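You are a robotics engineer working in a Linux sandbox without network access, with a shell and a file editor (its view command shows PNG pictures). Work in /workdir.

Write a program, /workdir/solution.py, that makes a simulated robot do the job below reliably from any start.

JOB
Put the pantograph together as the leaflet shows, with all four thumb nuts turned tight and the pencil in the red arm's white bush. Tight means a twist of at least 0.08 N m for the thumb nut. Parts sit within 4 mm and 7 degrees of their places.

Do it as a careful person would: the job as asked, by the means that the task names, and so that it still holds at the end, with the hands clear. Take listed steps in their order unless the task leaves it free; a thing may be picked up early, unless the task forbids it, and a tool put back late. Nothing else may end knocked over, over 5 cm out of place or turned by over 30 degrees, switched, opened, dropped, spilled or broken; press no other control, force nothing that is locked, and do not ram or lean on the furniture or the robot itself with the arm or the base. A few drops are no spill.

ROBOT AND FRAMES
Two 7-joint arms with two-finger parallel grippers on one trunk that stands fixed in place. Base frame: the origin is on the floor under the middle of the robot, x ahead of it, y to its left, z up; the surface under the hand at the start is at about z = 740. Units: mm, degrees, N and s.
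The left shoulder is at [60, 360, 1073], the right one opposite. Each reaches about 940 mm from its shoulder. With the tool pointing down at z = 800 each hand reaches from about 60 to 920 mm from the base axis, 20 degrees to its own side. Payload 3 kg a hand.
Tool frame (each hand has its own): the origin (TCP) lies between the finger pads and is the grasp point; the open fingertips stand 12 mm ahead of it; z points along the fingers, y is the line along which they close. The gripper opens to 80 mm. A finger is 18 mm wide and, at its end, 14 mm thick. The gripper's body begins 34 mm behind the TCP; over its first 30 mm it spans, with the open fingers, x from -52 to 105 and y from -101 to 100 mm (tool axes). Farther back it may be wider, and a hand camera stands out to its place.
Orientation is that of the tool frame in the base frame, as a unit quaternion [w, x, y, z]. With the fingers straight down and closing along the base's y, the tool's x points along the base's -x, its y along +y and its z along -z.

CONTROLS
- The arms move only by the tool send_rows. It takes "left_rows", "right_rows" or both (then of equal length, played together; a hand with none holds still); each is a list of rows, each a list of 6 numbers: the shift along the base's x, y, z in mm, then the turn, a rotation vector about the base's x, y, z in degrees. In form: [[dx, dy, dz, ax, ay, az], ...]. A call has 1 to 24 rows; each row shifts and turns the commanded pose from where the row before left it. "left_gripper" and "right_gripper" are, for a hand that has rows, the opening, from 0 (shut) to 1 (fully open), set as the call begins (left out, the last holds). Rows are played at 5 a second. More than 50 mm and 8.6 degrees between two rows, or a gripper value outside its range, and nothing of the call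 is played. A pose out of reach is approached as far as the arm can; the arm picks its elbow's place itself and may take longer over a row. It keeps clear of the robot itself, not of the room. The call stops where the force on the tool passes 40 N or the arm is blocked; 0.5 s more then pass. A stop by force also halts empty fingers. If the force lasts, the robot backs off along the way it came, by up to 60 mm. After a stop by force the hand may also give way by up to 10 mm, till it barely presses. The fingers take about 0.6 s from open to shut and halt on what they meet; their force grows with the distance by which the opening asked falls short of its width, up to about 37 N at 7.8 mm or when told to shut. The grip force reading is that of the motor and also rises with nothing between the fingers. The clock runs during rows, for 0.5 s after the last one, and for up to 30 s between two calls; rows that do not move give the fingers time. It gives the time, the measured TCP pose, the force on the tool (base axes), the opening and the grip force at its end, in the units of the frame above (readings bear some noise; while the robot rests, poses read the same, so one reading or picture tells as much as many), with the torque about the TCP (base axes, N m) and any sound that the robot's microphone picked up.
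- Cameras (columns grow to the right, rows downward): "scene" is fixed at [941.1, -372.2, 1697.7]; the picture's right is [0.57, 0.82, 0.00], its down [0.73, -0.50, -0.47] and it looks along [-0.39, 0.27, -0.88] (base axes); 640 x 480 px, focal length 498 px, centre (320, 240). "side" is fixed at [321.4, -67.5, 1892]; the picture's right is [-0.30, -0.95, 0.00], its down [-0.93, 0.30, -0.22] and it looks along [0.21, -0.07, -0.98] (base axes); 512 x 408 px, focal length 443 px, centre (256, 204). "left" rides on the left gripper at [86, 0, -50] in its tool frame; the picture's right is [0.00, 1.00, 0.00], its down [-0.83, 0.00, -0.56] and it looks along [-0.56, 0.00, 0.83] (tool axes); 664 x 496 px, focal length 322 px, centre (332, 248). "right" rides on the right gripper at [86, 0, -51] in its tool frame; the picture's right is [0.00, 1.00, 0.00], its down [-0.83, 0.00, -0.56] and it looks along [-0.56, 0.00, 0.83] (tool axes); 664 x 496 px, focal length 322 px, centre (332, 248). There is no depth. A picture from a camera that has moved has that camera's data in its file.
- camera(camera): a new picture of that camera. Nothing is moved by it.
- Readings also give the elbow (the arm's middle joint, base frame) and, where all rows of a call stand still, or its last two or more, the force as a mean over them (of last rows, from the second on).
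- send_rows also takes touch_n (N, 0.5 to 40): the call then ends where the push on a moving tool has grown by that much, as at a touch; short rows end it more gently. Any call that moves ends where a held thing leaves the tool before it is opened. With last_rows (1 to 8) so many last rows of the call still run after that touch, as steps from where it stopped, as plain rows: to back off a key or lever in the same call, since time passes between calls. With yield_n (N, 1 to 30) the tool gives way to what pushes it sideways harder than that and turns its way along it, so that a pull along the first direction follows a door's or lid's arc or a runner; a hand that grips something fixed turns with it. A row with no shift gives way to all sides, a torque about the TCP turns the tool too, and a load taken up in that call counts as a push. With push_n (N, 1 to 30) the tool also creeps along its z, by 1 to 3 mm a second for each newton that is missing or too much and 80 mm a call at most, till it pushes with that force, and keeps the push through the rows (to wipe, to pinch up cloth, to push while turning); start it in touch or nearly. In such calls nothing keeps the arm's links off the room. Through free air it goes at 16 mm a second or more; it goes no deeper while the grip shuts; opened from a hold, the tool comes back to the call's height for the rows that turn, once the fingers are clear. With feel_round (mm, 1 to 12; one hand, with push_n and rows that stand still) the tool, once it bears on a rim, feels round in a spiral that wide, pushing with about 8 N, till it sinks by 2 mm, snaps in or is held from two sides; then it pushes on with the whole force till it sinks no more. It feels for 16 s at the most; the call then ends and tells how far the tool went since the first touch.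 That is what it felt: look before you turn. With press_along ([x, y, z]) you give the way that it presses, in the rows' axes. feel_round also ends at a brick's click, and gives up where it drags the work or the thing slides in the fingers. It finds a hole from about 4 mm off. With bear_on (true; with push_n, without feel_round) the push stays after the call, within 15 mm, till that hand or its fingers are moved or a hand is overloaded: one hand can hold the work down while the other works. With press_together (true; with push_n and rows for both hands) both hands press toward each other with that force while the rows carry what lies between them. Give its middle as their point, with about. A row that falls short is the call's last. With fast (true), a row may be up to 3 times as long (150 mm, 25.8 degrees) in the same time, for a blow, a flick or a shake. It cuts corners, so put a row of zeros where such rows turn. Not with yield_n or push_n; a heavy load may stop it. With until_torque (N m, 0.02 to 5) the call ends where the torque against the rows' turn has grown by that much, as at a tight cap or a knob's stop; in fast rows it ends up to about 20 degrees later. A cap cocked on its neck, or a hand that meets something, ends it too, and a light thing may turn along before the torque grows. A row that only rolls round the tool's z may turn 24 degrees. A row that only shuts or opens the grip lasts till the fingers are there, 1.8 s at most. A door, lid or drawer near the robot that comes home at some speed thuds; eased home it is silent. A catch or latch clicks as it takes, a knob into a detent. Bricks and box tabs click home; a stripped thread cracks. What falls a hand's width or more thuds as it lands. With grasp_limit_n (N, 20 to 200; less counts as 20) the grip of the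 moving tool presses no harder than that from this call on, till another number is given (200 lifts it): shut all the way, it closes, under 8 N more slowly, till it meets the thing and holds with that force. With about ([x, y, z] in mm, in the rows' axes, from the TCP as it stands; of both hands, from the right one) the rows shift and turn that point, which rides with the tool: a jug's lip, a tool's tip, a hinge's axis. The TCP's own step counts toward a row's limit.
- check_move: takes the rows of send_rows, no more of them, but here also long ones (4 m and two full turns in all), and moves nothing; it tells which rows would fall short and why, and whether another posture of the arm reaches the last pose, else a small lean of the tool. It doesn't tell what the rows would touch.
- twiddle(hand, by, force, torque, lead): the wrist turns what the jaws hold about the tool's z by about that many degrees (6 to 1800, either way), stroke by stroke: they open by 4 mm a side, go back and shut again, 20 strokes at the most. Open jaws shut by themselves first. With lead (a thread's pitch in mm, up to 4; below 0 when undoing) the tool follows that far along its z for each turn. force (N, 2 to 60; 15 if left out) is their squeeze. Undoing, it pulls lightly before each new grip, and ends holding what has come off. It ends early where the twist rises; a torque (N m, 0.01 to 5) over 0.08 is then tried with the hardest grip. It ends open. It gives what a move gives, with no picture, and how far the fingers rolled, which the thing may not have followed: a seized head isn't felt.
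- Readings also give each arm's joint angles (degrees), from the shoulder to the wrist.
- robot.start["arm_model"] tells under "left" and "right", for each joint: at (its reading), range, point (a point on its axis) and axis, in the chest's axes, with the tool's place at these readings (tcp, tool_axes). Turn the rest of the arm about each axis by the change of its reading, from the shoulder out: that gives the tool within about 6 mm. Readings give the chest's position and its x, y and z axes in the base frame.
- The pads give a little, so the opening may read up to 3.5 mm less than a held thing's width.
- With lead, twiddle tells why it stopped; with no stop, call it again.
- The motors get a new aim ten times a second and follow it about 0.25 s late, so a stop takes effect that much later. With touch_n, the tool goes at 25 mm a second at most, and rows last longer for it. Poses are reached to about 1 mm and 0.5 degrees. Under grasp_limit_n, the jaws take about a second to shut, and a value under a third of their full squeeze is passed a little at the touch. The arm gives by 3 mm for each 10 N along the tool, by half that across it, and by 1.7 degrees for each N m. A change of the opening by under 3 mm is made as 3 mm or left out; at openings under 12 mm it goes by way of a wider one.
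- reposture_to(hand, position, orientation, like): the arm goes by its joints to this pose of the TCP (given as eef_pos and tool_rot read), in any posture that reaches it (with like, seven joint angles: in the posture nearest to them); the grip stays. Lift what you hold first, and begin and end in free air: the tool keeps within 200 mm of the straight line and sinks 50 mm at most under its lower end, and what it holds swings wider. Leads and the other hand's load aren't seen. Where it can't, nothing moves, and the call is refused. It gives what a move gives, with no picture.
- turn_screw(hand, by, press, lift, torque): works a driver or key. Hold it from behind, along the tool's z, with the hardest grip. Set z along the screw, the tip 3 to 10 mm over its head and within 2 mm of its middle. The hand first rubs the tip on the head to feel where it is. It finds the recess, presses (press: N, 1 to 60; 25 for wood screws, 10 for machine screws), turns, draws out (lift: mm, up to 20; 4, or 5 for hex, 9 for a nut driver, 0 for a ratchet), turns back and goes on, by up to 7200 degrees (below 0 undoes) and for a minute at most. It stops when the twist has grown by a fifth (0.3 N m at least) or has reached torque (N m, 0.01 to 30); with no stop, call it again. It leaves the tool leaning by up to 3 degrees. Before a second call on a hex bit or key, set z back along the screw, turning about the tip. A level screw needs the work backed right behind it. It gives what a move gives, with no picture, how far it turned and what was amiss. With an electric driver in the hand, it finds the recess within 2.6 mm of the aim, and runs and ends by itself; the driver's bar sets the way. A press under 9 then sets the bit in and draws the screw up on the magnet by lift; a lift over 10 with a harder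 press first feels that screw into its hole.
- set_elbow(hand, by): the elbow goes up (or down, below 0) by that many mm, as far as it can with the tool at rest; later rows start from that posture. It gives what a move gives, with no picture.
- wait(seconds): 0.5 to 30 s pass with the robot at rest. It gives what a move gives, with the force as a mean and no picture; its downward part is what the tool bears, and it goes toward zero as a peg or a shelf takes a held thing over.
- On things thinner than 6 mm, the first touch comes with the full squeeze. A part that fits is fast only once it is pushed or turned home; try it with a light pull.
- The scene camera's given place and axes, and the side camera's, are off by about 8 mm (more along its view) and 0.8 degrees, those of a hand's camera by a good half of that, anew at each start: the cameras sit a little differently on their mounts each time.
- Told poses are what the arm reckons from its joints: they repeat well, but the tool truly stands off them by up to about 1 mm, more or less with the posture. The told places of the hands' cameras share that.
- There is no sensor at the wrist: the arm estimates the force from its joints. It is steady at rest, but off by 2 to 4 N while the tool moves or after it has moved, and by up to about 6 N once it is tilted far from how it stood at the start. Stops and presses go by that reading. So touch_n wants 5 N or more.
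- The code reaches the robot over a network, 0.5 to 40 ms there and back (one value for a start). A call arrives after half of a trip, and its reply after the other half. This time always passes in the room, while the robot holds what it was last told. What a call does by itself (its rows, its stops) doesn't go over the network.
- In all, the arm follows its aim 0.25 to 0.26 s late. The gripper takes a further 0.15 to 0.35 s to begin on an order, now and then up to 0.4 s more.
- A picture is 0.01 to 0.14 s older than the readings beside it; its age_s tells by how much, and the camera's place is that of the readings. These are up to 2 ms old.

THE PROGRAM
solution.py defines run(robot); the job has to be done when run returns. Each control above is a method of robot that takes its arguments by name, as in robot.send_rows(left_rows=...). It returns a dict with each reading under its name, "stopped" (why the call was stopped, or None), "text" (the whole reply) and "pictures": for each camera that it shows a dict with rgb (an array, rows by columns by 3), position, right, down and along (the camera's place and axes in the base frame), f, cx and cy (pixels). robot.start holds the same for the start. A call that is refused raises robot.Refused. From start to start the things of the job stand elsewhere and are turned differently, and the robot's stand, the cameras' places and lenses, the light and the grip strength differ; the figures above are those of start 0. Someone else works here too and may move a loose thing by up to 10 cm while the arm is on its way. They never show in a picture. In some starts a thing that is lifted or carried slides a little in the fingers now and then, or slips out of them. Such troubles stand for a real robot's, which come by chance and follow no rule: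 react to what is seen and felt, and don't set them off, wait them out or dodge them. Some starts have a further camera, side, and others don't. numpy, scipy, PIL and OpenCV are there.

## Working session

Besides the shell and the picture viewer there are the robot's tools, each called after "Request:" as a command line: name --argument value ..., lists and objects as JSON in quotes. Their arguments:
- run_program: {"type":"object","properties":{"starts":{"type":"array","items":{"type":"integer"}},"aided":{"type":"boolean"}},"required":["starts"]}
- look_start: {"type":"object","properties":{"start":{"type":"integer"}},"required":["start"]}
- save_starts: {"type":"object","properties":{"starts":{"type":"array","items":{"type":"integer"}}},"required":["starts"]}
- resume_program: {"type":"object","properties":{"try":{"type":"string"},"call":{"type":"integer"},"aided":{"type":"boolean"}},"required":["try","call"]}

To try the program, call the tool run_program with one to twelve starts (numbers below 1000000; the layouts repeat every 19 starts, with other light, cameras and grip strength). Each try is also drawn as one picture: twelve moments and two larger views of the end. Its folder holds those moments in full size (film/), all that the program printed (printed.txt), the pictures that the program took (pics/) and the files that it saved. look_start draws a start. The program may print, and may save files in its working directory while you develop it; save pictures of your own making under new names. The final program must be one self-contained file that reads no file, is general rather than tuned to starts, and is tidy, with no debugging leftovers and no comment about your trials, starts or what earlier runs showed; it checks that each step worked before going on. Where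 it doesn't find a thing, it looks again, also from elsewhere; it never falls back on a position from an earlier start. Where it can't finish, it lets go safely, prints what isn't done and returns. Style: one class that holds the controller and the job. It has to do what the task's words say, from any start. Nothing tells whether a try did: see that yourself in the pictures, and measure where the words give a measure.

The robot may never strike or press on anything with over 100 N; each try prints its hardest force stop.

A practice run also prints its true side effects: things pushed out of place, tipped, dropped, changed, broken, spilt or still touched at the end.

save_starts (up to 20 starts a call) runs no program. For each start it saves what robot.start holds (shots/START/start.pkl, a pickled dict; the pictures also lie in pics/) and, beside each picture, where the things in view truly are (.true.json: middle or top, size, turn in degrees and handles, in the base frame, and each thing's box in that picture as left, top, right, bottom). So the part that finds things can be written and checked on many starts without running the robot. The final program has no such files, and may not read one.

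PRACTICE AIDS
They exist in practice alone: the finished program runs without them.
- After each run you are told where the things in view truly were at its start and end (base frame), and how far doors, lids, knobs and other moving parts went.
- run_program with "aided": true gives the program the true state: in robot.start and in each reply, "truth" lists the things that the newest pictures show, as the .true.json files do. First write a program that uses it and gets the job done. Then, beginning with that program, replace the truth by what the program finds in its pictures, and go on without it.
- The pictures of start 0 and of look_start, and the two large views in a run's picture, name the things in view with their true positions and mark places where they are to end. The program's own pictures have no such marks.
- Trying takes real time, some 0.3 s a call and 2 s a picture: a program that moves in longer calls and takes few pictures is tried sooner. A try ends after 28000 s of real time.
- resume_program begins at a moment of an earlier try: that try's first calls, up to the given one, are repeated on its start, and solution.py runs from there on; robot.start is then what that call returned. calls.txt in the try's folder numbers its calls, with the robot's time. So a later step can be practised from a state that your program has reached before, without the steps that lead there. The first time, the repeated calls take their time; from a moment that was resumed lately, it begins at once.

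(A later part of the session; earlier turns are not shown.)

```bash
cd /workdir && cat src/4_world.py
```

```text
    # ------------------------------------------------------------------ seeing

    def shoot(self, hand):
        """Takes a picture with a hand's camera."""
        picture = self.robot.camera(camera=hand)["pictures"][hand]
        axes = Rotation.from_matrix(np.transpose([picture["right"], picture["down"], picture["along"]]))
        told = frame(picture["position"], axes.as_matrix())
        tool = told @ inv(frame(CAMERA_PLACE, CAMERA_AXES))
        self.bias[hand].append(tool[:3, 3] - self.reading[hand + "_eef_pos"])
        return SimpleNamespace(hand=hand, picture=picture, told=told, tool=tool, opening=self.opening(hand))

    def develop(self, shot):
        """The view of a picture, with true colours and camera place, and without the fingers."""
        picture, shift = shot.picture, frame(self.offset[shot.hand])
        told, tool = shift @ shot.told, shift @ shot.tool
        view = make_view(picture["rgb"] / self.tint[shot.hand], told @ self.mount[shot.hand], picture["f"],
                         (picture["cx"] - 0.5, picture["cy"] - 0.5), np.ones(picture["rgb"].shape[:2], np.uint8))
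        finger = FINGER_OUTLINE + [0, shot.opening / 2 + 1, 0]
        view = hiding(view, [carry(tool, finger), carry(tool, finger * [1, -1, 1])])
        return altered(view, told=told, tool=tool)

    def photograph(self, hand):
        return self.develop(self.shoot(hand))

    def obstacles(self, *ignored):
        things = [thing for thing in self.loose + self.fitted if not any(thing is other for other in ignored)]
        scenery = [("board", self.board), ("fittings", self.board), ("leaflet", self.leaflet), ("holder", self.holder),
                   ("wall", self.wall)]
        return [body for kind, place in scenery + [(thing.kind, thing.place) for thing in things]
                if place is not None for body in solids(kind, place)]

    def level_at(self, point):
        """The height of the surface on which a thing at this point would rest."""
        for kind, place in (("board", self.board), ("holder", self.holder)):
            if place is not None:
                body = solids(kind, place)[0]
                if distance_to(body, np.array([[*point[:2], body.centre[2]]]))[0] < 0:
                    return body.centre[2] + body.half[2]
        return self.table

    def locate_board(self, views):
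        above = from_above(views, self.table + BOARD_THICKNESS, 2.5)
        score, place = spot_flat(above, SHAPES["board"], self.table + BOARD_THICKNESS, range(-30, 31, 2))[0]
        self.board = place if score > 0.45 else None

    def locate_leaflet(self, views):
        """Finds the leaflet's foot on the table, then fits the leaning sheet."""
        above = from_above(views, self.table, 2.5)
        above = hiding(altered(above, seen=above.seen * table_top(above, 14)), [carry(self.board, sheet(*BLANK_PAPER, 0))], 5)
        foot = [("white", sheet((0, -LEAFLET_HALF), (40, LEAFLET_HALF), 0))]
        matches = []
        for _, place in spot_flat(above, foot, self.table, range(-40, 41, 2), 3):
            leaning = place @ frame(LEAFLET_RISE * UP, turn([0, -LEAFLET_SLOPE, 0]))
            for guess in [align(view, SHAPES["leaflet"], [leaning], 25)[1] for view in views if shows(view, place[:3, 3], -150)]:
                guess = refine(views, SHAPES["leaflet"], guess, (10, 10, 0.1, 0.02, 0.05, 2), place[:3, :3], (8, 4, 2))
                matches.append((sum(match_score(view, SHAPES["leaflet"], guess, 3) for view in views), guess))
        score, place = max(matches, key=lambda match: match[0], default=(0, None))
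        self.leaflet = place if score > 0.5 else None

    def locate_wall(self, views):
        """The wall is where the table ends on the left."""
        above = from_above(views, self.table, 5.0)
        last_row = np.flatnonzero(table_top(above).any(1))[0]
        self.wall = frame(lift(above, np.array([0, last_row]), self.table * UP))

    def locate_holder(self, views):
        above = from_above(views, self.table + HOLDER_HEIGHT, 2.5)
        above = hiding(above, [body.corners for body in solids("board", self.board)], 0)
        score, place = spot_flat(above, SHAPES["holder"], self.table, range(0, 180, 5))[0]
        if score > 0.55:
            self.holder = refine(views, SHAPES["holder"], place, (4, 4, 0.5, 0.1, 0.1, 3))

    def uncluttered(self, view, things):
        """The view without the leaflet, what is fixed on the board and these things."""
        bodies = solids("leaflet", self.leaflet) + solids("fittings", self.board)
        bodies += [body for thing in things for body in solids(thing.kind, thing.place)]
        return hiding(view, [body.corners for body in bodies])

    def unexplained(self, view):
        """The view without the things whose places are settled, and without the picture on the board."""
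        view = self.uncluttered(view, self.fitted + [thing for thing in self.loose if thing.in_depth])
        return hiding(view, [carry(self.board, sheet(*PICTURE, 0))])

    def identify(self, view, colour, pixel, level):
        """The small thing on a level that best explains a patch of colour, with its score."""
        spot = lift(view, pixel, (level + 11) * UP) - 11 * UP
        if colour == "black":
            choices = [("stud", [frame(spot, turn_z(yaw)) for yaw in range(0, 90, 15)]),
                       ("stud", lying(spot + BLOCK_HALF * UP, BLOCK_HEIGHT / 2))]
        else:
            choices = [("nut", [frame(spot)]), ("nut", [frame(spot) @ UPSIDE_DOWN]),
                       ("pencil", lying(spot + COLLAR_RADIUS * UP, np.mean(COLLAR)))]
        distance = norm(spot - view.camera[:3, 3])
        best = thing_at("nut", None, 0.0)
        for kind, places in choices:
            if best.score < 0.75:
                place = align(view, SHAPES[kind], places, int(13 * view.focal / distance) + 2)[1]
                place = refine([view], SHAPES[kind], place, (2, 2, 0.05, 0.1, 0.1, 8))
                score = score_of(view, kind, place)
                if score > best.score + 0.03 and self.level_at(middle_of(kind, place)) == level:
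                    best = thing_at(kind, place, score)
        return best

    def small_things(self, view):
        """The studs, nuts and pencil that lie loose in a view."""
        clean = self.unexplained(view)
        on_table = table_top(view) | 1 - hiding(view, [solids("board", self.board)[0].corners]).seen
        found = []
        for colour in ("black", "brass"):
            for pixel, radius in blobs(clean, colour):
                ray = lift(view, pixel, self.table * UP) - view.camera[:3, 3]
                if on_table[int(pixel[1]), int(pixel[0])] and unit(ray)[2] < -0.5 and 3 < radius * norm(ray) / view.focal < 30:
                    levels = {self.level_at(lift(view, pixel, (self.table + height) * UP)) for height in (11, 25)}
                    found += [self.identify(clean, colour, pixel, level) for level in levels]
        return distinct([thing for thing in found
                         if thing.score > LEAST_SCORE[thing.kind] and shown_part(view, SHAPES[thing.kind], thing.place) > 0.93])

    def arms(self, view):
        """The loose arms in a view, on their rest or on the table."""
        clean = hiding(self.unexplained(view), [solids("board", self.board)[0].corners], 0)
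        level = self.table + REST_HEIGHT
        above = from_above([clean], level + ARM_THICKNESS, 3.0)
        found = []
        for kind in ARM_HOLES:
            yaws = range(0, 360 if kind == "red arm" else 180, 4)
            found += [self.fit_arm(view, kind, guess) for score, guess in
                      spot_flat(above, SHAPES[kind], level, yaws, 6 if kind == "short arm" else 2) if score > 0.25]
        return distinct([thing for thing in found
                         if thing.score > LEAST_SCORE[thing.kind] and shown_part(view, SHAPES[thing.kind], thing.place) > 0.93])

    def fit_arm(self, view, kind, guess):
        """The arm that lies near a frame, with the score of its worst matching part."""
        shape, distance = SHAPES[kind], norm(guess[:3, 3] - view.camera[:3, 3])
        top = project(view, guess[:3, 3] + ARM_THICKNESS * UP)
        guesses = [frame(lift(view, top, (level + ARM_THICKNESS) * UP) - ARM_THICKNESS * UP, turn_z(heading(guess[:3, 0]) + yaw))
                   for level, yaw in product((self.table, self.table + REST_HEIGHT), (-1.5, 0, 1.5))]
        place = align(view, shape, guesses, int(10 * view.focal / distance) + 2)[1]
        place = refine([view], shape, place, (3, 3, 0.5, 0.2, 0.2, 2), place[:3, :3])
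        return thing_at(kind, place, arm_score(view, kind, place))

    def fallen(self, kind, views):
        """The things of a kind, not yet known, that two views show at any height and slant."""
        views = [self.uncluttered(view, []) for view in views]
        known = [thing for thing in self.loose + self.fitted if (thing.kind == "stud") == (kind == "stud")]
        guesses = arm_guesses(kind, views[0], self.table) if kind in ARM_HOLES else small_guesses(kind, views, self.table)
        found = []
        for thing in (self.rested(fit_in_depth(kind, views, frames)) for frames in guesses):
            margins = [3.0 * (other.kind == kind) for other in known]
            if (thing.score > FALLEN_SCORE[kind] and -1 < lowest_of(kind, thing.place) - self.table < 55
                    and not any(overlap(thing, other, margin) for other, margin in zip(known, margins))):
                found.append(thing)
        return distinct(found)[:1]

    def rested(self, thing):
        """Puts a thing that was seen about flat on a surface exactly on it."""
        kind, middle = thing.kind, middle_of(thing.kind, thing.place)
        flat = frame(middle, turn(righting(kind, thing.place[:3, :3]))) @ frame(-middle) @ thing.place
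        height = lowest_of(kind, flat) - self.level_at(middle)
        if slant(thing) < (3 if kind in ARM_HOLES else 9) and abs(height) < 4:
            return altered(thing, place=frame(-height * UP) @ flat)
        return altered(thing, place=frame(np.clip(self.table - lowest_of(kind, thing.place), 0, 4) * UP) @ thing.place)

    def count(self, kind):
        return sum(thing.kind == kind for thing in self.loose)

    def take_stock(self, view, found):
        """Brings the list of loose things up to date with those found in a view."""
        def gone(thing):
            middle = middle_of(thing.kind, thing.place)
            return shows(view, middle) and sample(view.maps["table"] * view.seen, project(view, middle[None]))[0] > 0.8

        self.loose = found + [old for old in self.loose if not gone(old) and not any(overlap(old, new) for new in found)]

    def viewpoint(self, hand, target, distance, lean, yaw=0.0):
        """A safe pose with the camera aimed at a target, or as near to that as the arm gets."""
        axes = turn_z(yaw) @ turn([0, lean, 0]) @ DOWN
        ideal = pose_of(frame(target - axes @ (CAMERA_PLACE + distance * CAMERA_AXES[:, 2]), axes), yaw)
        easy, obstacles = np.array([470.0, SIDE[hand] * 250.0, ideal[2] + 60]), self.obstacles()
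        for share in np.linspace(0, 1, 16):
            pose = shifted(ideal, share * (easy - ideal[:3]))
            if self.strain(hand, pose) < 0.7 and self.clearance(hand, pose, FULL_OPENING, obstacles) > 25:
                break
        return pose

    def survey(self):
        """Finds the scenery and the loose things, and calibrates the hand cameras on the board."""
        shots = {hand: [] for hand in SIDE}
        for poses in SURVEY_POSES:
            for hand, pose in poses:
                self.travel(hand, pose, FULL_OPENING)
                shots[hand].append(self.shoot(hand))
            self.tint = {hand: table_tint([shot.picture["rgb"] for shot in shots[hand]]) for hand in SIDE}
            views = [self.develop(shot) for shot in shots["left"] + shots["right"]]
            self.locate_board(views)
            if self.board is not None:
                self.locate_wall(views)
                self.locate_leaflet(views)
            if self.leaflet is not None:
                break
        require(self.leaflet is not None, "the board or the leaflet was not found")
        boards = {hand: self.calibrate_camera(hand, shots[hand]) for hand in SIDE}
        self.offset = {hand: (self.board - boards[hand])[:3, 3] for hand in SIDE}
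        views = {hand: [self.develop(shot) for shot in shots[hand]] for hand in SIDE}
        self.locate_leaflet(views["left"] + views["right"])
        self.locate_holder(views["left"] + views["right"])
        for view in views["left"] + views["right"]:
            self.take_stock(view, self.small_things(view))
        for view in views["left"]:
            self.take_stock(view, self.arms(view))

    def calibrate_camera(self, hand, far_shots):
        """Finds how a hand's camera sits on its mount; gives the board's frame as that arm reckons it."""
        for distance in (220, 250, 280):
            views = []
            for lean, yaw in ((0, 0), (5, -50), (28, 0), (5, 45)):
                self.travel(hand, self.viewpoint(hand, carry(self.board, (35, 0, 0)), distance, lean, SIDE[hand] * yaw))
                views.append(self.photograph(hand))
            board, mount, error = calibrate(views, [self.develop(shot) for shot in far_shots], self.board)
            if error < 0.5:
                self.board, self.mount[hand], self.table = board, mount, board[2, 3] - BOARD_THICKNESS
                return board
        raise RuntimeError(f"the {hand} camera could not be calibrated")

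    def look_for(self, kind, spot, angles):
        """Looks at a spot from two sides; tells whether that showed one more thing of a kind."""
        hand, known, views = "left" if spot[1] > 0 else "right", self.count(kind), []
        for lean, yaw in angles:
            self.travel(hand, self.viewpoint(hand, np.r_[spot[:2], self.table], 270, lean, yaw), FULL_OPENING)
            views.append(self.photograph(hand))
        self.loose += self.fallen(kind, views)
        for view in views:
            if self.count(kind) <= known:
                self.take_stock(view, self.arms(view) if kind in ARM_HOLES else self.small_things(view))
        return self.count(kind) > known

    def search(self, kind):
        """Looks for a thing where it was last missed and, if none of its kind is left, all over the table."""
        near, self.missed = self.missed, None
        if near is not None and self.count(kind) < sum(goal.kind == kind for goal in self.goals):
            any(self.look_for(kind, near, angles) for angles in SEARCH_ANGLES)
        if near is None:
            near = self.board[:3, 3] + [0, 300 if kind in ARM_HOLES else -200, 0]
        spots = sorted(product((330, 560, 790), (-450, -230, 0, 230, 450)), key=lambda spot: norm(spot - near[:2]))
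        if not self.count(kind) and not any(self.look_for(kind, spot, angles)
                                            for angles, spot in product(SEARCH_ANGLES[:2], spots)):
            self.patience -= 3
            raise RuntimeError(f"no {kind} was found")

    def forget(self, thing):
        """Takes a thing off the list, so that it is looked for anew."""
        if any(thing is other for other in self.loose):
            self.loose, self.missed = [other for other in self.loose if other is not thing], middle_of(thing.kind, thing.place)

    @staticmethod
    def refit(view, thing):
        """A thing of known height and slant as a close view shows it; a nut may lie either way up."""
        shape = SHAPES[thing.kind]
        for guess in [thing.place] + [thing.place @ UPSIDE_DOWN] * (thing.kind == "nut"):
            place = refine([view], shape, align(view, shape, [guess], 6)[1], (1, 1, 0.3, 0.5, 0.5, 1))
            if thing.kind != "nut" or not is_wrong_way(view, place):
                score = match_score(view, shape, place) / max(0.5, shown_part(view, shape, place))
                yield thing_at(thing.kind, place, score, True)

    def inspect(self, hand, thing):
        """Looks at a thing from close above; gives the things seen."""
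        view, kind = self.photograph(hand), thing.kind
        self.forget(thing)
        if thing.in_depth:
            found = [seen for seen in self.refit(view, thing) if seen.score > 0.7 * FALLEN_SCORE[kind]][:1]
        elif kind in ARM_HOLES:
            found = [arm for arm in [self.fit_arm(view, kind, thing.place)] if arm.score > LEAST_SCORE[kind]]
        else:
            found = self.small_things(view)
        self.take_stock(view, found)
        if any(overlap(thing, new) for new in found):
            self.missed = None
        return found

    def measure_grip(self, hand, view):
        """Finds how the held thing sits in the fingers now."""
        held, axes = self.held[hand], view.tool[:3, :3]
        shape, best_score = SHAPES[held.kind], 0.12
        give = (1.5 if held.kind in ARM_HOLES else 0.15, 0.7, 1, 0.4, 1.5, 0.5)
        for slips in ([(0, 0)], product(range(-6, 13, 3), range(-36, 37, 6))):
            guesses = [view.tool @ nudged(np.eye(4), np.array([0, 0, drop, 0, pitch, 0])) @ held.grip
                       for drop, pitch in slips]
            place = refine([view], shape, align(view, shape, guesses, (4, 16), axes[:, 0])[1], give, axes)
            score = match_score(view, shape, place)
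            if score > best_score + 0.08:
                held.grip, best_score = inv(view.tool) @ place, score
            if best_score > 0.55:
                break

    def sight_board(self, hand, view):
        """The board's frame as this camera sees it from here."""
        held = self.held[hand]
        bodies = solids(held.kind, view.tool @ held.grip) if held else []
        bodies += solids("fittings", self.board) + [body for thing in self.fitted for body in solids(thing.kind, thing.place)]
        return refine([hiding(view, [body.corners for body in bodies])], SHAPES["board"], self.board,
                      (0.3, 0.3, 0.15, 0.02, 0.02, 0.05), reaches=(6, 3, 2))
```

```bash
cd /workdir && sed -n 1,240p src/5_job.py
```

```text
    # ------------------------------------------------------------------ planning

    @staticmethod
    def holds(thing):
        """The ways to hold a thing: the TCP in its frame, the tool's yaws, the width, what it is good for, a cost."""
        def hold(spot, yaws, width, use, cost=0.0):
            return SimpleNamespace(spot=spot, yaws=yaws, width=width, use=use, cost=cost)

        yaw = heading(thing.place[:3, 0])
        if thing.kind in ARM_HOLES:
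            spots = (0, -25, 25) if thing.kind == "short arm" else (0, -25, 25, -55, 55)
            depths = [(0, 7.5, 0)] + [(x, z, 4 + cost + abs(x) / 8) for x, (z, cost) in product(spots, ((13.3, 0), (14.8, 8)))]
            return [hold((x, 0, z), [yaw + flip], 2 * ARM_HALF, "fit", cost) for (x, z, cost), flip in product(depths, (0, 180))]
        if thing.kind == "nut" and is_upright(thing.place):
            return [hold((0, 0, 15), AROUND, 2 * NUT_RADIUS, "fit"), hold((0, 0, 20), AROUND, 2 * NUT_RADIUS, "move", 2)]
        if thing.kind == "nut" and is_upright(thing.place @ UPSIDE_DOWN):
            return [hold((0, 0, -0.5), AROUND, 2 * NUT_RADIUS, "upend")]
        if thing.kind == "nut":
            return [hold((4, 0, NUT_HEIGHT / 2), heading(thing.place[:3, 2]) + np.array([0, 180]), 2 * NUT_RADIUS, "move")]
        if thing.kind == "pencil" and is_upright(thing.place):
            return [hold((0, 0, HANDOVER["pencil"].handle), AROUND, 2 * PENCIL_RADIUS, "fit")]
        if is_upright(thing.place):
            faces = yaw + np.arange(0, 360, 90)
            return [hold((0, 0, 24), faces, 2 * BLOCK_HALF, "fit"), hold((0, 0, 28), faces, 2 * BLOCK_HALF, "fit", 2),
                    hold((0, 0, 36), AROUND, 2 * PIN_RADIUS, "move")]
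        yaw, body = heading(thing.place[:3, 2]), LYING[thing.kind]
        return ([hold((5.7, 0, body.thick), [yaw], 2 * BLOCK_HALF, "upend"),
                 hold((5.7, 0, body.thick), [yaw + 180], 2 * BLOCK_HALF, "move")]
                + [hold((5.7, 0, z), [yaw + flip], body.width, "move", 2) for z, flip in product(body.thin, (0, 180))]
                + [hold((5.7, y, body.length / 2), [yaw + side], body.length, "move", 4 + abs(y) / 2)
                   for y, side in product((0, -4.5, 4.5), (90, -90))])

    def awkwardness(self, hand, pose, opening, obstacles):
        """The cost of working at a pose; infinite where that can't be done."""
        strain = max(self.strain(hand, pose), self.strain(hand, shifted(pose, HOVER * UP)))
        room = self.clearance(hand, pose, opening, obstacles) if strain <= 1 else 0
        return np.inf if room < 0.6 else 4 * strain ** 2 + 6 / min(room, 12)

    def choose_stroke(self, hand, pose, obstacles):
        """The cost and the angle of the best clockwise stroke of the fingers round a nut."""
        costs = [self.awkwardness(hand, pose - pose_at(np.zeros(3), angle), 2 * NUT_RADIUS + 13, obstacles)
                 for angle in range(0, 91, 15)]
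        return min((max(costs[:count + 1]) + 6 - count, 15 * count) for count in range(2, 7))

    def choose_seat(self, hand, held, goal, obstacles, near=None):
        """The cost and the frame of the goal's seat that suits a grip best."""
        choices = []
        for seat in goal.seats:
            pose = shifted(self.pose_for(hand, seat @ inv(held.grip)), goal.drop * UP)
            cost = (self.choose_stroke(hand, pose, obstacles)[0] if goal.kind == "nut"
                    else self.awkwardness(hand, pose, held.width + 10, obstacles))
            choices.append((cost + (0 if near is None else abs(pose[5] - near[5]) / 90), seat))
        return min(choices, key=lambda choice: choice[0], default=(np.inf, None))

    def staging(self, kind, attitude, obstacles):
        """The goal of setting a thing down on the blank paper, to take it up again better."""
        lowest, yaws = lowest_of(kind, frame(axes=attitude)), AROUND
        if kind in LYING and not is_upright(attitude):
            yaws = np.arange(-75, 76, 15) - heading(attitude[:, 2])
        turned = [frame(axes=turn_z(yaw) @ attitude) for yaw in yaws]
        for spot in STAGING:
            middle = carry(self.board, (*spot, 0.5))
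            near = [body for body in obstacles if norm(body.half) < 150 and distance_to(body, middle[None])[0] < 150]
            seats = [frame(np.r_[(middle - middle_of(kind, seat))[:2], middle[2] - lowest]) @ seat for seat in turned]
            seats = [seat for seat in seats
                     if all(distance_to(body, carry(seat, LOAD_POINTS[kind])).min() > 18 for body in near)]
            if seats:
                break
        return SimpleNamespace(kind=None, seats=seats, drop=0.0, middle=middle)

    def plan_hold(self, hand, thing, hold, lean, obstacles, limit):
        """The cheapest yaw and opening for a hold, or None if that costs more than a limit."""
        (roll, pitch), best = np.radians(np.abs(lean)), None
        use = "move" if any(lean) or slant(thing) > 10 else hold.use
        pads = carry(thing.place, hold.spot) + (9.5 * np.sin(pitch) + 4 * np.cos(pitch) - FINGERTIP) * UP
        for gap, yaw in product((5.5, 2.5), hold.yaws):
            dip = (hold.width / 2 + gap + 11) * np.sin(roll)
            tool = frame(pads + dip * UP, turn_z(yaw) @ turn([*lean, 0]) @ DOWN) @ frame((4 - FINGERTIP) * UP)
            pose, opening = self.pose_for(hand, tool), hold.width + 2 * gap
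            cost = hold.cost + abs(lean[1]) / 10 + 3 * dip + 6 / gap + self.reluctance(hand, pose)
            if cost < limit:
                cost += self.awkwardness(hand, pose, opening, obstacles)
            if cost < limit:
                limit, best = cost, SimpleNamespace(
                    thing=thing, hand=hand, pose=pose, grip=inv(tool) @ thing.place, width=hold.width,
                    opening=opening, use=use, cost=cost)
        return best

    def reluctance(self, hand, pose):
        """The cost of going to a pose: higher for a change of mind, and where a grip has failed before."""
        failures = sum(ramp(norm(pose - plan.pose), 40, 10) for plan in self.failed if plan.hand == hand)
        way = min(self.miss(hand, shifted(pose, HOVER * UP)) / 40, 1.5)
        return way * max(1, self.looks - 1) ** 2 + abs(pose[5]) / 300 + 8 * failures

    def plan_grasp(self, thing, goal, obstacles, limit):
        """The cheapest way under a limit to take a thing up, straight for its goal or by way of the paper."""
        staging = self.staging(thing.kind, thing.place[:3, :3], obstacles)
        is_staged = norm((staging.middle - middle_of(thing.kind, thing.place))[:2]) < 25
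        detour, best = 32 if is_staged else 12, None
        for lean, hand, hold in product(LEANS, SIDE, self.holds(thing)):
            extra = detour * (any(lean) or hold.use == "move")
            plan = self.plan_hold(hand, thing, hold, lean, obstacles, limit - extra)
            if plan is None:
                continue
            onward = {"upend": 0, "move": np.inf}.get(plan.use)
            if plan.use == "fit":
                onward = self.choose_seat(hand, plan, goal, obstacles)[0]
            if onward > detour:
                plan.use, onward = "move", detour + self.choose_seat(hand, plan, staging, obstacles)[0]
            plan.cost += onward
            if plan.cost < limit:
                limit, best = plan.cost, plan
        return best

    def plan_drag(self, thing, goal, obstacles, limit):
        """The cheapest way under a limit to slide a flat or lying thing to where it can be gripped."""
        crest = max(solids(thing.kind, thing.place), key=lambda body: body.corners[:, 2].max())
        top = np.r_[crest.centre[:2], crest.corners[:, 2].max() + FINGERTIP]
        along = heading(thing.place[:3, 2 if thing.kind in LYING else 0])
        points, best = carry(thing.place, LOAD_POINTS[thing.kind]), None
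        for way, angle in product((25, 45, 70), range(0, 360, 180 if thing.kind == "pencil" else 60)):
            shift = way * turn_z(along + angle)[:, 0]
            swept = np.vstack([points + share * shift for share in (0.3, 0.6, 1)])
            if self.level_at(top + shift) != self.level_at(top) or min(distance_to(b, swept).min() for b in obstacles) < -1:
                continue
            onward = self.plan_grasp(altered(thing, place=frame(shift) @ thing.place), goal, obstacles, limit - 15)
            for hand, side, lean in product(SIDE, (90, -90, 0, 180) if onward else (), (0, -10, 10)):
                pose = self.pose_for(hand, frame(top, turn_z(along + side) @ turn([0, lean, 0]) @ DOWN))
                cost = 15 + onward.cost + way / 30 + abs(lean) / 3 + self.reluctance(hand, pose)
                cost += max(self.awkwardness(hand, end, 0, obstacles) for end in (pose, shifted(pose, shift)))
                if cost < limit:
                    limit, best = cost, SimpleNamespace(thing=thing, hand=hand, pose=pose, shift=shift, opening=30,
                                                        use="drag", cost=cost)
        return best

    def plan_fetch(self, goal):
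        """The cheapest way to get one of the loose things that a goal needs, or None."""
        things, best = [thing for thing in self.loose if thing.kind == goal.kind
                        and not any(sits_in(thing, later) for later in self.goals[1:])], None
        on_board = [thing for thing in things if self.level_at(middle_of(thing.kind, thing.place)) > self.board[2, 3]]
        for group in (on_board, things):
            for thing in group:
                obstacles = self.obstacles(thing)
                best = self.plan_grasp(thing, goal, obstacles, best.cost if best else 150) or best
                is_low = thing.kind not in LYING or not is_upright(thing.place)
                if is_low and slant(thing) < 5 and (best is None or best.cost > 40):
                    best = self.plan_drag(thing, goal, obstacles, best.cost if best else 150) or best
            if best:
                break
        return best

    # ------------------------------------------------------------------ handling

    def approach(self, goal):
        """Brings a hand over a thing that a goal needs, freshly seen from there; gives the plan to take it."""
        fresh, looked = [], None
        for self.looks in range(8):
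            self.search(goal.kind)
            plan = self.plan = self.plan_fetch(goal)
            if plan is None:
                for thing in [thing for thing in self.loose if thing.kind == goal.kind]:
                    self.forget(thing)
                raise RuntimeError(f"no {goal.kind} can be gripped")
            hover = shifted(plan.pose, HOVER * UP)
            if looked == plan.hand and any(thing is plan.thing for thing in fresh) and self.miss(plan.hand, hover) < 20:
                return plan
            self.travel(plan.hand, hover, plan.opening)
            fresh, looked = self.inspect(plan.hand, plan.thing), plan.hand
        raise RuntimeError(f"no {goal.kind} was seen clearly")

    def descend(self, plan, opening):
        """Brings the fingers down to a plan's pose, gently for the last part."""
        hand, thing = plan.hand, plan.thing
        top = max(body.corners[:, 2].max() for body in solids(thing.kind, thing.place))
        above = shifted(plan.pose, (top + FINGERTIP + 10 - plan.pose[2]) * UP)
        self.move(hand, above, step=15, opening=opening)
        require(self.settle(hand, above), f"the {hand} hand does not reach the {thing.kind}")
        left = self.lower(hand, plan.pose, 2.5)
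        overlap_left = top - (plan.pose[2] + left - FINGERTIP)
        require(left < 3 or (thing.kind in ARM_HOLES and overlap_left > 5), f"the fingers met something beside the {thing.kind}")
        self.settle(hand, shifted(plan.pose, (left + 0.7 if left > 1.5 else 0) * UP), within=1.2)

    def drag(self, plan):
        """Slides a thing along under the shut fingertips."""
        self.descend(plan, 0)
        self.move(plan.hand, shifted(self.pose(plan.hand), plan.shift), step=4, push_n=6)
        plan.thing.place = frame(plan.shift) @ plan.thing.place
        plan.thing.in_depth &= plan.thing.kind in ARM_HOLES
        self.rise(plan.hand, HOVER)

    def grasp(self, plan):
        """Takes a thing up and lifts it."""
        self.descend(plan, plan.opening)
        self.close_on(plan.hand, plan.thing.kind, plan.thing.place, plan.width)
        self.loose = [other for other in self.loose if other is not plan.thing]
        self.rise(plan.hand, HOVER)

    def close_on(self, hand, kind, place, width):
        self.set_fingers(hand, 0)
        require(max(2.0, width - 4) < self.opening(hand) < width + 2, f"the fingers did not close on the {kind}")
        tool = frame_of(self.pose(hand))
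        grip = inv(tool) @ place
        squared = Rotation.align_vectors([[0, 1, 0]], [self.flat_side(kind, grip, width)])[0].as_matrix()
        grip = frame(axes=squared) @ grip
        grip[1, 3] -= middle_of(kind, grip)[1]
        self.held[hand] = SimpleNamespace(kind=kind, grip=grip, width=width, attitude=place[:3, :3])

    @staticmethod
    def flat_side(kind, grip, width):
        """The direction in a held thing that the pads turn onto their closing line."""
        along = grip[:3, 2]
        if width > 40:
            return along * np.sign(along[1])
        if kind in ("nut", "pencil") or width < 10:
            return unit([0, 1, 0] - along * along[1])
        side = grip[:3, np.abs(grip[1, :3]).argmax()]
        return side * np.sign(side[1])

    def release(self, hand):
        held, self.held[hand] = self.held[hand], None
        self.set_fingers(hand, held.width + 9)

    def upend(self, giver):
        """Hands a thing that did not stand upright to the other hand, which holds it so; gives that hand."""
        taker, held = OTHER[giver], self.held[giver]
        way = HANDOVER[held.kind]
        spot = [max(430.0, self.board[0, 3] - 70), 0, self.table + way.height]
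        meeting = {hand: pose_at(spot, -yaw * SIDE[hand], (-way.lean * SIDE[hand], 0))
                   for hand, yaw in zip((giver, taker), way.yaws)}
        self.park(taker)
        self.go(giver, meeting[giver])
        self.go(taker, shifted(meeting[taker], -130 * axes_of(meeting[taker])[:, 2]), max(26, way.width + 14))
        self.measure_grip(giver, self.photograph(giver))
        place = frame_of(self.pose(giver)) @ held.grip
        axes = axes_of(meeting[taker])
        require(place[:3, 2] @ axes[:, 2] < -0.94, f"the {held.kind} has turned in the fingers")
        axes = Rotation.align_vectors([-place[:3, 2]], [axes[:, 2]])[0].as_matrix() @ axes
        pose = self.pose_for(taker, frame(carry(place, way.handle * UP), axes))
        before = shifted(pose, -25 * axes[:, 2])
```

```bash
cd /workdir && sed -n 241,470p src/5_job.py; cat dev_tail.py; cat inj.py
```

```text
        self.move(taker, before, step=20)
        self.settle(taker, before)
        self.move(taker, pose, step=2.5, touch_n=6)
        require(self.miss(taker, pose) < 4, f"the {taker} hand did not get round the {held.kind}")
        self.close_on(taker, held.kind, place, way.width)
        self.held[giver], self.held[taker].attitude = None, np.eye(3)
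        self.set_fingers(giver, held.width + 16)
        pose = self.pose(giver)
        self.move(giver, shifted(pose, -45 * axes_of(pose)[:, 2]), shifted(pose, -130 * axes_of(pose)[:, 2]), step=20)
        self.park(giver)
        return taker

    def bring_over(self, hand, goal):
        """Holds a thing just over its seat, lined up by a picture; gives the tool's pose in the seat."""
        held = self.held[hand]
        for _ in range(4):
            cost, seat = self.choose_seat(hand, held, goal, self.obstacles(), self.pose(hand))
            require(cost < np.inf, f"the {held.kind} can't be put in its place from this grip")
            hover = shifted(self.pose_for(hand, seat @ inv(held.grip)), (goal.entry + 14) * UP)
            self.go(hand, hover)
            view = self.photograph(hand)
            self.measure_grip(hand, view)
            pose = self.pose_for(hand, self.sight_board(hand, view) @ inv(self.board) @ seat @ inv(held.grip))
            if self.miss(hand, shifted(pose, (goal.entry + 14) * UP)) < 7:
                return pose
        raise RuntimeError(f"the {held.kind} does not stay put in the fingers")

    def insert(self, hand, goal):
        """Lowers the held thing into its seat, feeling for the way in if it has to."""
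        held = self.held[hand]

        def is_seated():
            height = (frame_of(self.pose(hand)) @ held.grip - goal.seats[0])[2, 3]
            return height < goal.drop + min(goal.entry / 2 + 0.5, 4)

        for spiral in (4, 5, 6):
            pose = self.bring_over(hand, goal)
            above, bottom = shifted(pose, (goal.entry + 3) * UP), shifted(pose, (goal.drop or -2.5) * UP)
            self.move(hand, above, step=6)
            self.settle(hand, above, within=0.4)
            self.lower(hand, bottom, 1.3)
            if not is_seated():
                self.send(hand, np.zeros((3, 6)), push_n=8, feel_round=spiral)
                self.lower(hand, np.r_[self.pose(hand)[:2], bottom[2], pose[3:]], 1.3)
                self.measure_grip(hand, self.photograph(hand))
            if is_seated():
                return
            self.rise(hand, pose[2] + goal.entry + 14 - self.pose(hand)[2])
        self.missed = goal.seats[0][:3, 3]
        raise RuntimeError(f"the {held.kind} did not go into its place")

    def set_down(self, hand):
        """Puts the held thing on the blank paper; a nut or an arm that is on edge is tipped toward its face."""
        held, obstacles = self.held[hand], self.obstacles()
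        attitude, level = held.attitude, righting(held.kind, held.attitude)
        if held.kind not in LYING and abs(attitude[2, 2]) < 0.7:
            level = Rotation.align_vectors([UP], [attitude[:, 2]])[0].as_rotvec(degrees=True)
        for most, drop in product((48, 36, 26, 0), (0, 4, 10)):
            staging = self.staging(held.kind, turn(unit(level) * min(norm(level), most)) @ attitude, obstacles)
            cost, seat = self.choose_seat(hand, held, altered(staging, drop=drop), obstacles, self.pose(hand))
            if cost < np.inf:
                break
        require(cost < np.inf, f"the {held.kind} can't be set down")
        pose = self.pose_for(hand, seat @ inv(held.grip))
        self.go(hand, shifted(pose, 25 * UP))
        self.lower(hand, shifted(pose, (drop or -2) * UP), 1.5)
        self.release(hand)
        self.loose.append(thing_at(held.kind, seat))
        self.rise(hand, HOVER)

    def tighten(self, hand, seat):
        """Runs a nut that rests on its stud down the thread, stroke by stroke, until it is tight."""
        obstacles, choices = self.obstacles(), []
        for yaw in AROUND:
            pose = self.pose_for(hand, frame(carry(seat, (NUT_HEIGHT + 2) * UP), turn_z(yaw) @ DOWN))
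            cost, stroke = self.choose_stroke(hand, pose, obstacles)
            choices.append((cost + self.miss(hand, pose) / 180, stroke, pose))
        cost, stroke, pose = min(choices, key=lambda choice: choice[0])
        require(cost < np.inf, "there is no room to turn the nut")
        self.go(hand, shifted(pose, 30 * UP), 2 * NUT_RADIUS + 13)
        self.settle(hand, shifted(pose, 30 * UP))
        require(self.lower(hand, pose, 2.5) < 3, "the fingers met something beside the nut")
        turned = stops = 0
        while stops < 2:
            self.settle(hand, pose, within=1.2)
            self.reading = self.robot.twiddle(hand=hand, by=stroke, lead=THREAD_PITCH, torque=TIGHT)
            stop = self.reading["stopped"] or ""
            turned += max(self.reading["fingers rolled"], 10)
            stops = stops + 1 if "torque" in stop else 0
            require(self.opening(hand) > 2 * NUT_RADIUS and "force" not in stop, "the fingers lost the nut")
            require(turned < 360 * (THREAD_LENGTH / THREAD_PITCH + 3), "the nut does not get tight")
        self.rise(hand, HOVER)

    def check_place(self, hand, kind, seat, play=0.0):
        """Checks by pictures that a thing sits in a seat, or up to some play higher; gives the seat as seen."""
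        shape = SHAPES[kind]
        for yaw in (None, -40, 40):
            if yaw:
                self.go(hand, self.viewpoint(hand, seat[:3, 3], 170, 10, yaw))
            view = self.photograph(hand)
            sighted = self.sight_board(hand, view) @ inv(self.board) @ seat
            for height, reaches in product(np.arange(play, -1, -3), ((3, 2), (6, 3, 2))):
                expected = frame(height * UP) @ sighted
                place = refine([view], shape, expected, (0.4, 0.4, 3, 1, 1, 0.5), reaches=reaches)
                score = score_of(view, kind, place) if kind == "nut" else match_score(view, shape, place)
                if score > (0.4 if kind == "nut" else 0.23) and norm((place - expected)[:3, 3]) < 4:
                    return sighted
        raise RuntimeError(f"the {kind} is not seen in its place")

    # ------------------------------------------------------------------ the job

    def steps(self):
        """The leaflet's steps: what is put where."""
        def goal(kind, name, at, level, yaws, entry, drop=0.0):
            seats = [self.board @ frame((*at, level), turn_z(yaw)) for yaw in yaws]
            return SimpleNamespace(kind=kind, name=name, seats=seats, entry=entry, drop=drop)

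        def arm(kind, name, first, last, layer):
            level, yaw = block_top + layer * ARM_THICKNESS, heading(np.subtract(last, first))
            return goal(kind, name, np.add(first, last) / 2, level, [yaw] if kind == "red arm" else [yaw, yaw + 180],
                        pin_top - level, 0.0 if kind == "short arm" else 6.0)

        block_top, pin_top = BLOCK_HEIGHT - POCKET_DEPTH, STUD_HEIGHT - POCKET_DEPTH
        arms_top = block_top + 2 * ARM_THICKNESS
        order = ("far", "left", "right", "near")
        return ([goal("stud", f"the stud in the {name} pocket", POCKETS[name], -POCKET_DEPTH, (0, 90, 180, 270), POCKET_DEPTH)
                 for name in order]
                + [arm("plain arm", "the long plain arm", PIVOT, POCKETS["far"], 0),
                   arm("short arm", "the lower short arm", POCKETS["near"], POCKETS["right"], 0),
                   arm("red arm", "the red arm", POCKETS["far"], BUSH, 1),
                   arm("short arm", "the upper short arm", POCKETS["near"], POCKETS["left"], 1)]
                + [goal("nut", f"the thumb nut on the {name} stud", POCKETS[name], arms_top + THREAD_LENGTH, AROUND,
                        pin_top - arms_top - THREAD_LENGTH) for name in order]
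                + [goal("pencil", "the pencil in the bush", BUSH, arms_top - COLLAR[0], AROUND, COLLAR[0])])

    def fetch(self, goal):
        """Gives the hand that holds a thing ready for its goal, or that is over one which has fallen into place."""
        for _ in range(8):
            plan = self.approach(goal)
            if sits_in(plan.thing, goal):
                self.forget(plan.thing)
                return plan.hand
            if plan.use == "drag":
                self.drag(plan)
                continue
            self.grasp(plan)
            hand = self.upend(plan.hand) if plan.use == "upend" else plan.hand
            if plan.use == "fit" or (plan.use == "upend" and goal.kind == "pencil"):
                return hand
            self.set_down(hand)
        raise RuntimeError(f"the {goal.kind} could not be gripped so as to fit it")

    def attempt(self, goal):
        """One attempt to fetch a thing and fit it."""
        hand = self.fetch(goal)
        if self.held[hand]:
            self.insert(hand, goal)
            self.release(hand)
            self.rise(hand, HOVER)
        seat = goal.seats[0]
        self.missed = seat[:3, 3]
        if goal.kind == "nut":
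            seat = frame(-THREAD_LENGTH * UP) @ seat
            self.tighten(hand, self.check_place(hand, "nut", seat, THREAD_LENGTH))
        self.check_place(hand, goal.kind, seat)
        self.fitted.append(thing_at(goal.kind, seat))
        self.missed, self.failed = None, []

    def recover(self):
        """Frees both hands: what they still hold is set down, and they rise clear."""
        for hand in SIDE:
            if not self.held[hand] and self.opening(hand) < 10:
                self.set_fingers(hand, 14)
            if self.pose(hand)[2] < self.table + 90:
                self.rise(hand, self.table + 100 - self.pose(hand)[2])
        for hand in SIDE:
            if self.held[hand]:
                self.park(OTHER[hand])
                self.set_down(hand)

    def complete(self, goal):
        """Works at a goal until it is reached or the patience is used up; tells which."""
        self.patience = 8
        while self.patience > 0 and self.reading["time_s"] - self.robot.start["time_s"] < TIME_LIMIT:
            self.patience -= 1
            try:
                self.recover()
                self.attempt(goal)
                return True
            except self.troubles as trouble:
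                print(f"{goal.name}: {trouble}")
                if self.plan:
                    self.failed.append(self.plan)
                    self.forget(self.plan.thing)
                    self.plan = None
        return False

    def finish(self):
        """Leaves both hands empty and out of the way."""
        with suppress(*self.troubles):
            self.recover()
        for hand in SIDE:
            with suppress(*self.troubles):
                if self.held[hand]:
                    self.lower(hand, np.r_[self.pose(hand)[:2], self.table, self.pose(hand)[3:]], 3)
                    self.release(hand)
                    self.rise(hand, HOVER)
                self.park(hand)

    def run(self):
        try:
            self.survey()
            self.goals = self.steps()
        except self.troubles as trouble:
            print("Nothing is done:", trouble)
        while self.goals and self.complete(self.goals[0]):
            print("Done:", self.goals.pop(0).name)
        self.finish()
        for goal in self.goals:
            print("Not done:", goal.name)


def run(robot):
    PantographJob(robot).run()


# ---- development wrapper
import pickle, time, traceback
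np.set_printoptions(precision=1, suppress=True, linewidth=250)
LOG = []
def f6(m): return np.r_[m[:3, 3], Rotation.from_matrix(m[:3, :3]).as_rotvec(degrees=True)]
def wrapm(name, before=None, after=None):
    orig = getattr(PantographJob, name)
    def f(self, *a, **k):
        t = before(self, *a, **k) if before else None
        r = orig(self, *a, **k)
        if after: after(self, r, t, *a, **k)
        return r
    setattr(PantographJob, name, f)
TXT = open('log.txt', 'w'); real_print = print
def print(*a, **k):
    real_print('[%d]' % CALLS[0], *a, file=TXT, flush=True)
    if not str(a[0]).startswith(('Done', ' ')): real_print('[%d]' % CALLS[0], *a)
def say(self, *a): print('  %.0fs' % self.reading['time_s'], *a)
def state(self): return {k: v for k, v in vars(self).items() if k not in ('robot', 'reading', 'troubles')}
def keep(self, r, t, hand):
    LOG.append(dict(call=CALLS[0], shot=SimpleNamespace(**{**vars(r), 'picture': {k: (cv2.imencode('.png', v)[1] if k == 'rgb' else v) for k, v in r.picture.items()}}),
                    state=pickle.dumps(state(self)), truth=TRUTH[0], why=[f.name for f in traceback.extract_stack()[-9:] if f.name != 'f'],
                    read={k: v for k, v in self.reading.items() if k not in ('pictures', 'text', 'truth')}))
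wrapm('shoot', after=keep)
wrapm('survey', after=lambda s, r, t: say(s, 'board', f6(s.board), 'offset', s.offset['left'], 'loose', len(s.loose)))
wrapm('descend', before=lambda s, p, o: say(s, 'grasp', p.thing.kind, p.hand, p.pose, p.use, 'w', getattr(p, 'width', None) or p.shift, p.opening, 'cost %.1f score %.2f' % (p.cost, getattr(p.thing, 'score', 0)), 'J3 %.0f' % s.reading[p.hand + '_joint angles'][2]))
wrapm('close_on', after=lambda s, r, t, hand, *a: say(s, 'closed', s.opening(hand), s.reading[hand + '_grip_force']))
wrapm('set_down', before=lambda s, hand: say(s, 'set down', hand))
wrapm('look_for', after=lambda s, r, t, k, spot, a: say(s, 'LOOK', k, spot, a, r))
wrapm('fallen', after=lambda s, r, t, k, v: [say(s, 'FALLEN', k, f6(x.place), 'slant %.0f score %.2f' % (slant(x), x.score)) for x in r])
def mg(s, r, t, hand, view):
    h = s.held[hand]; say(s, 'grip change', f6(h.grip @ inv(t)), 'score %.2f' % match_score(view, SHAPES[h.kind], view.tool @ h.grip), 'open', s.opening(hand))
wrapm('measure_grip', before=lambda s, hand, v: s.held[hand].grip.copy(), after=mg)
wrapm('sight_board', after=lambda s, r, t, *a: say(s, 'board off', f6(inv(s.board) @ r)))
wrapm('lower', after=lambda s, r, t, hand, goal, step: say(s, 'lowered, left %.1f' % r, (s.pose(hand) - goal)[[0, 1, 3, 4, 5]], 'F', s.reading[hand + '_ft_force'], (s.reading['stopped'] or '')[-0:][:24]))
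def snd(s, r, t, hand, rows, opening=None, **k):
    if 'feel_round' in k: say(s, 'FEEL', r)
    elif r and 'touch_n' not in k: say(s, 'STOP', r)
wrapm('send', after=snd)
def iip(s, r, t, hand, kind, seat, play=0):
    v = s.develop(LAST[0]); p = max((refine([v], SHAPES[kind], frame(z * UP) @ r, (0.4, 0.4, 3, 1, 1, 0.5), reaches=(3, 2)) for z in np.arange(play, -1, -3)), key=lambda p: match_score(v, SHAPES[kind], p))
    say(s, 'in place', f6(inv(r) @ p), '%.2f' % match_score(v, SHAPES[kind], p))
LAST = [None]; wrapm('shoot', after=lambda s, r, t, h: LAST.__setitem__(0, r)); wrapm('check_place', after=iip)
wrapm('upend', before=lambda s, h: say(s, 'UPEND', s.held[h].kind, h))
CALLS = [0]; TRUTH = [None]
class Counted:
    def __init__(s, r): s.r = r
    def __getattr__(s, n):
        a = getattr(s.r, n)
        if n in ('start', 'Refused'): return a
        def f(**k):
            CALLS[0] += 1; r = a(**k)
            if n == 'twiddle': TW.append((round(r['fingers rolled']), r['strokes'], (r['stopped'] or '')[:60]))
            if n == 'camera': TRUTH[0] = r.get('truth')
            if n == 'reposture_to': print('REPOSTURE', r[k['hand'] + '_joint angles'], r['stopped'])
            if n == 'set_elbow': print('   set_elbow', r[k['hand'] + '_joint angles'])
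            for key in r:
                if 'sound' in key or 'heard' in key: print('   SOUND', CALLS[0], r[key])
            return r
        return f
TW = []
def tw(s, r, t, *a): say(s, 'twiddles', len(TW), sum(x[0] for x in TW), [x[0] for x in TW[-3:]], {x[2][-25:] for x in TW}, 'open', s.opening(a[0])); TW.clear()
wrapm('tighten', after=tw)
TIME_LIMIT = 1300 if FAST else 3200
if FAST:
    PantographJob.tighten = lambda s, hand, seat: None
    iip0 = PantographJob.check_place
    PantographJob.check_place = lambda s, hand, kind, seat, play=0: seat if play else iip0(s, hand, kind, seat, THREAD_LENGTH * (kind == 'nut'))
def run(robot):
    job = PantographJob(Counted(robot)); t = time.time()
    try: job.run()
    except Exception: print(traceback.format_exc()[-900:])
    pickle.dump(LOG, open('log.pkl', 'wb')); print('pictures', len(LOG), 'calls', CALLS[0], 'real %.0f' % (time.time() - t))

RNG = np.random.default_rng()
P = {'stud': 0.15, 'short arm': 0.5, 'plain arm': 0.6, 'red arm': 0.6, 'nut': 0.4, 'pencil': 0.45}
DONE = set(); go0 = PantographJob.go
def go(s, hand, goal, opening=None):
    h = s.held[hand]; key = (len(s.fitted), hand)
    if h and key not in DONE and s.miss(hand, goal) > 60:
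        DONE.add(key)
        if RNG.random() < P[h.kind]:
            way = [s.pose(hand)] + s.route(hand, goal); L = np.r_[0, np.cumsum([norm((b - a)[:3]) for a, b in zip(way, way[1:])])]
            u = RNG.uniform(0.15, 1) * L[-1]; k = np.searchsorted(L, u)
            s.move(hand, *way[1:k], way[k - 1] + (way[k] - way[k - 1]) * (u - L[k - 1]) / (L[k] - L[k - 1]))
            print('DROP', h.kind, s.pose(hand)[:3]); s.set_fingers(hand, h.width + 12); s.set_fingers(hand, 0)
    go0(s, hand, goal, opening)
PantographJob.go = go
```

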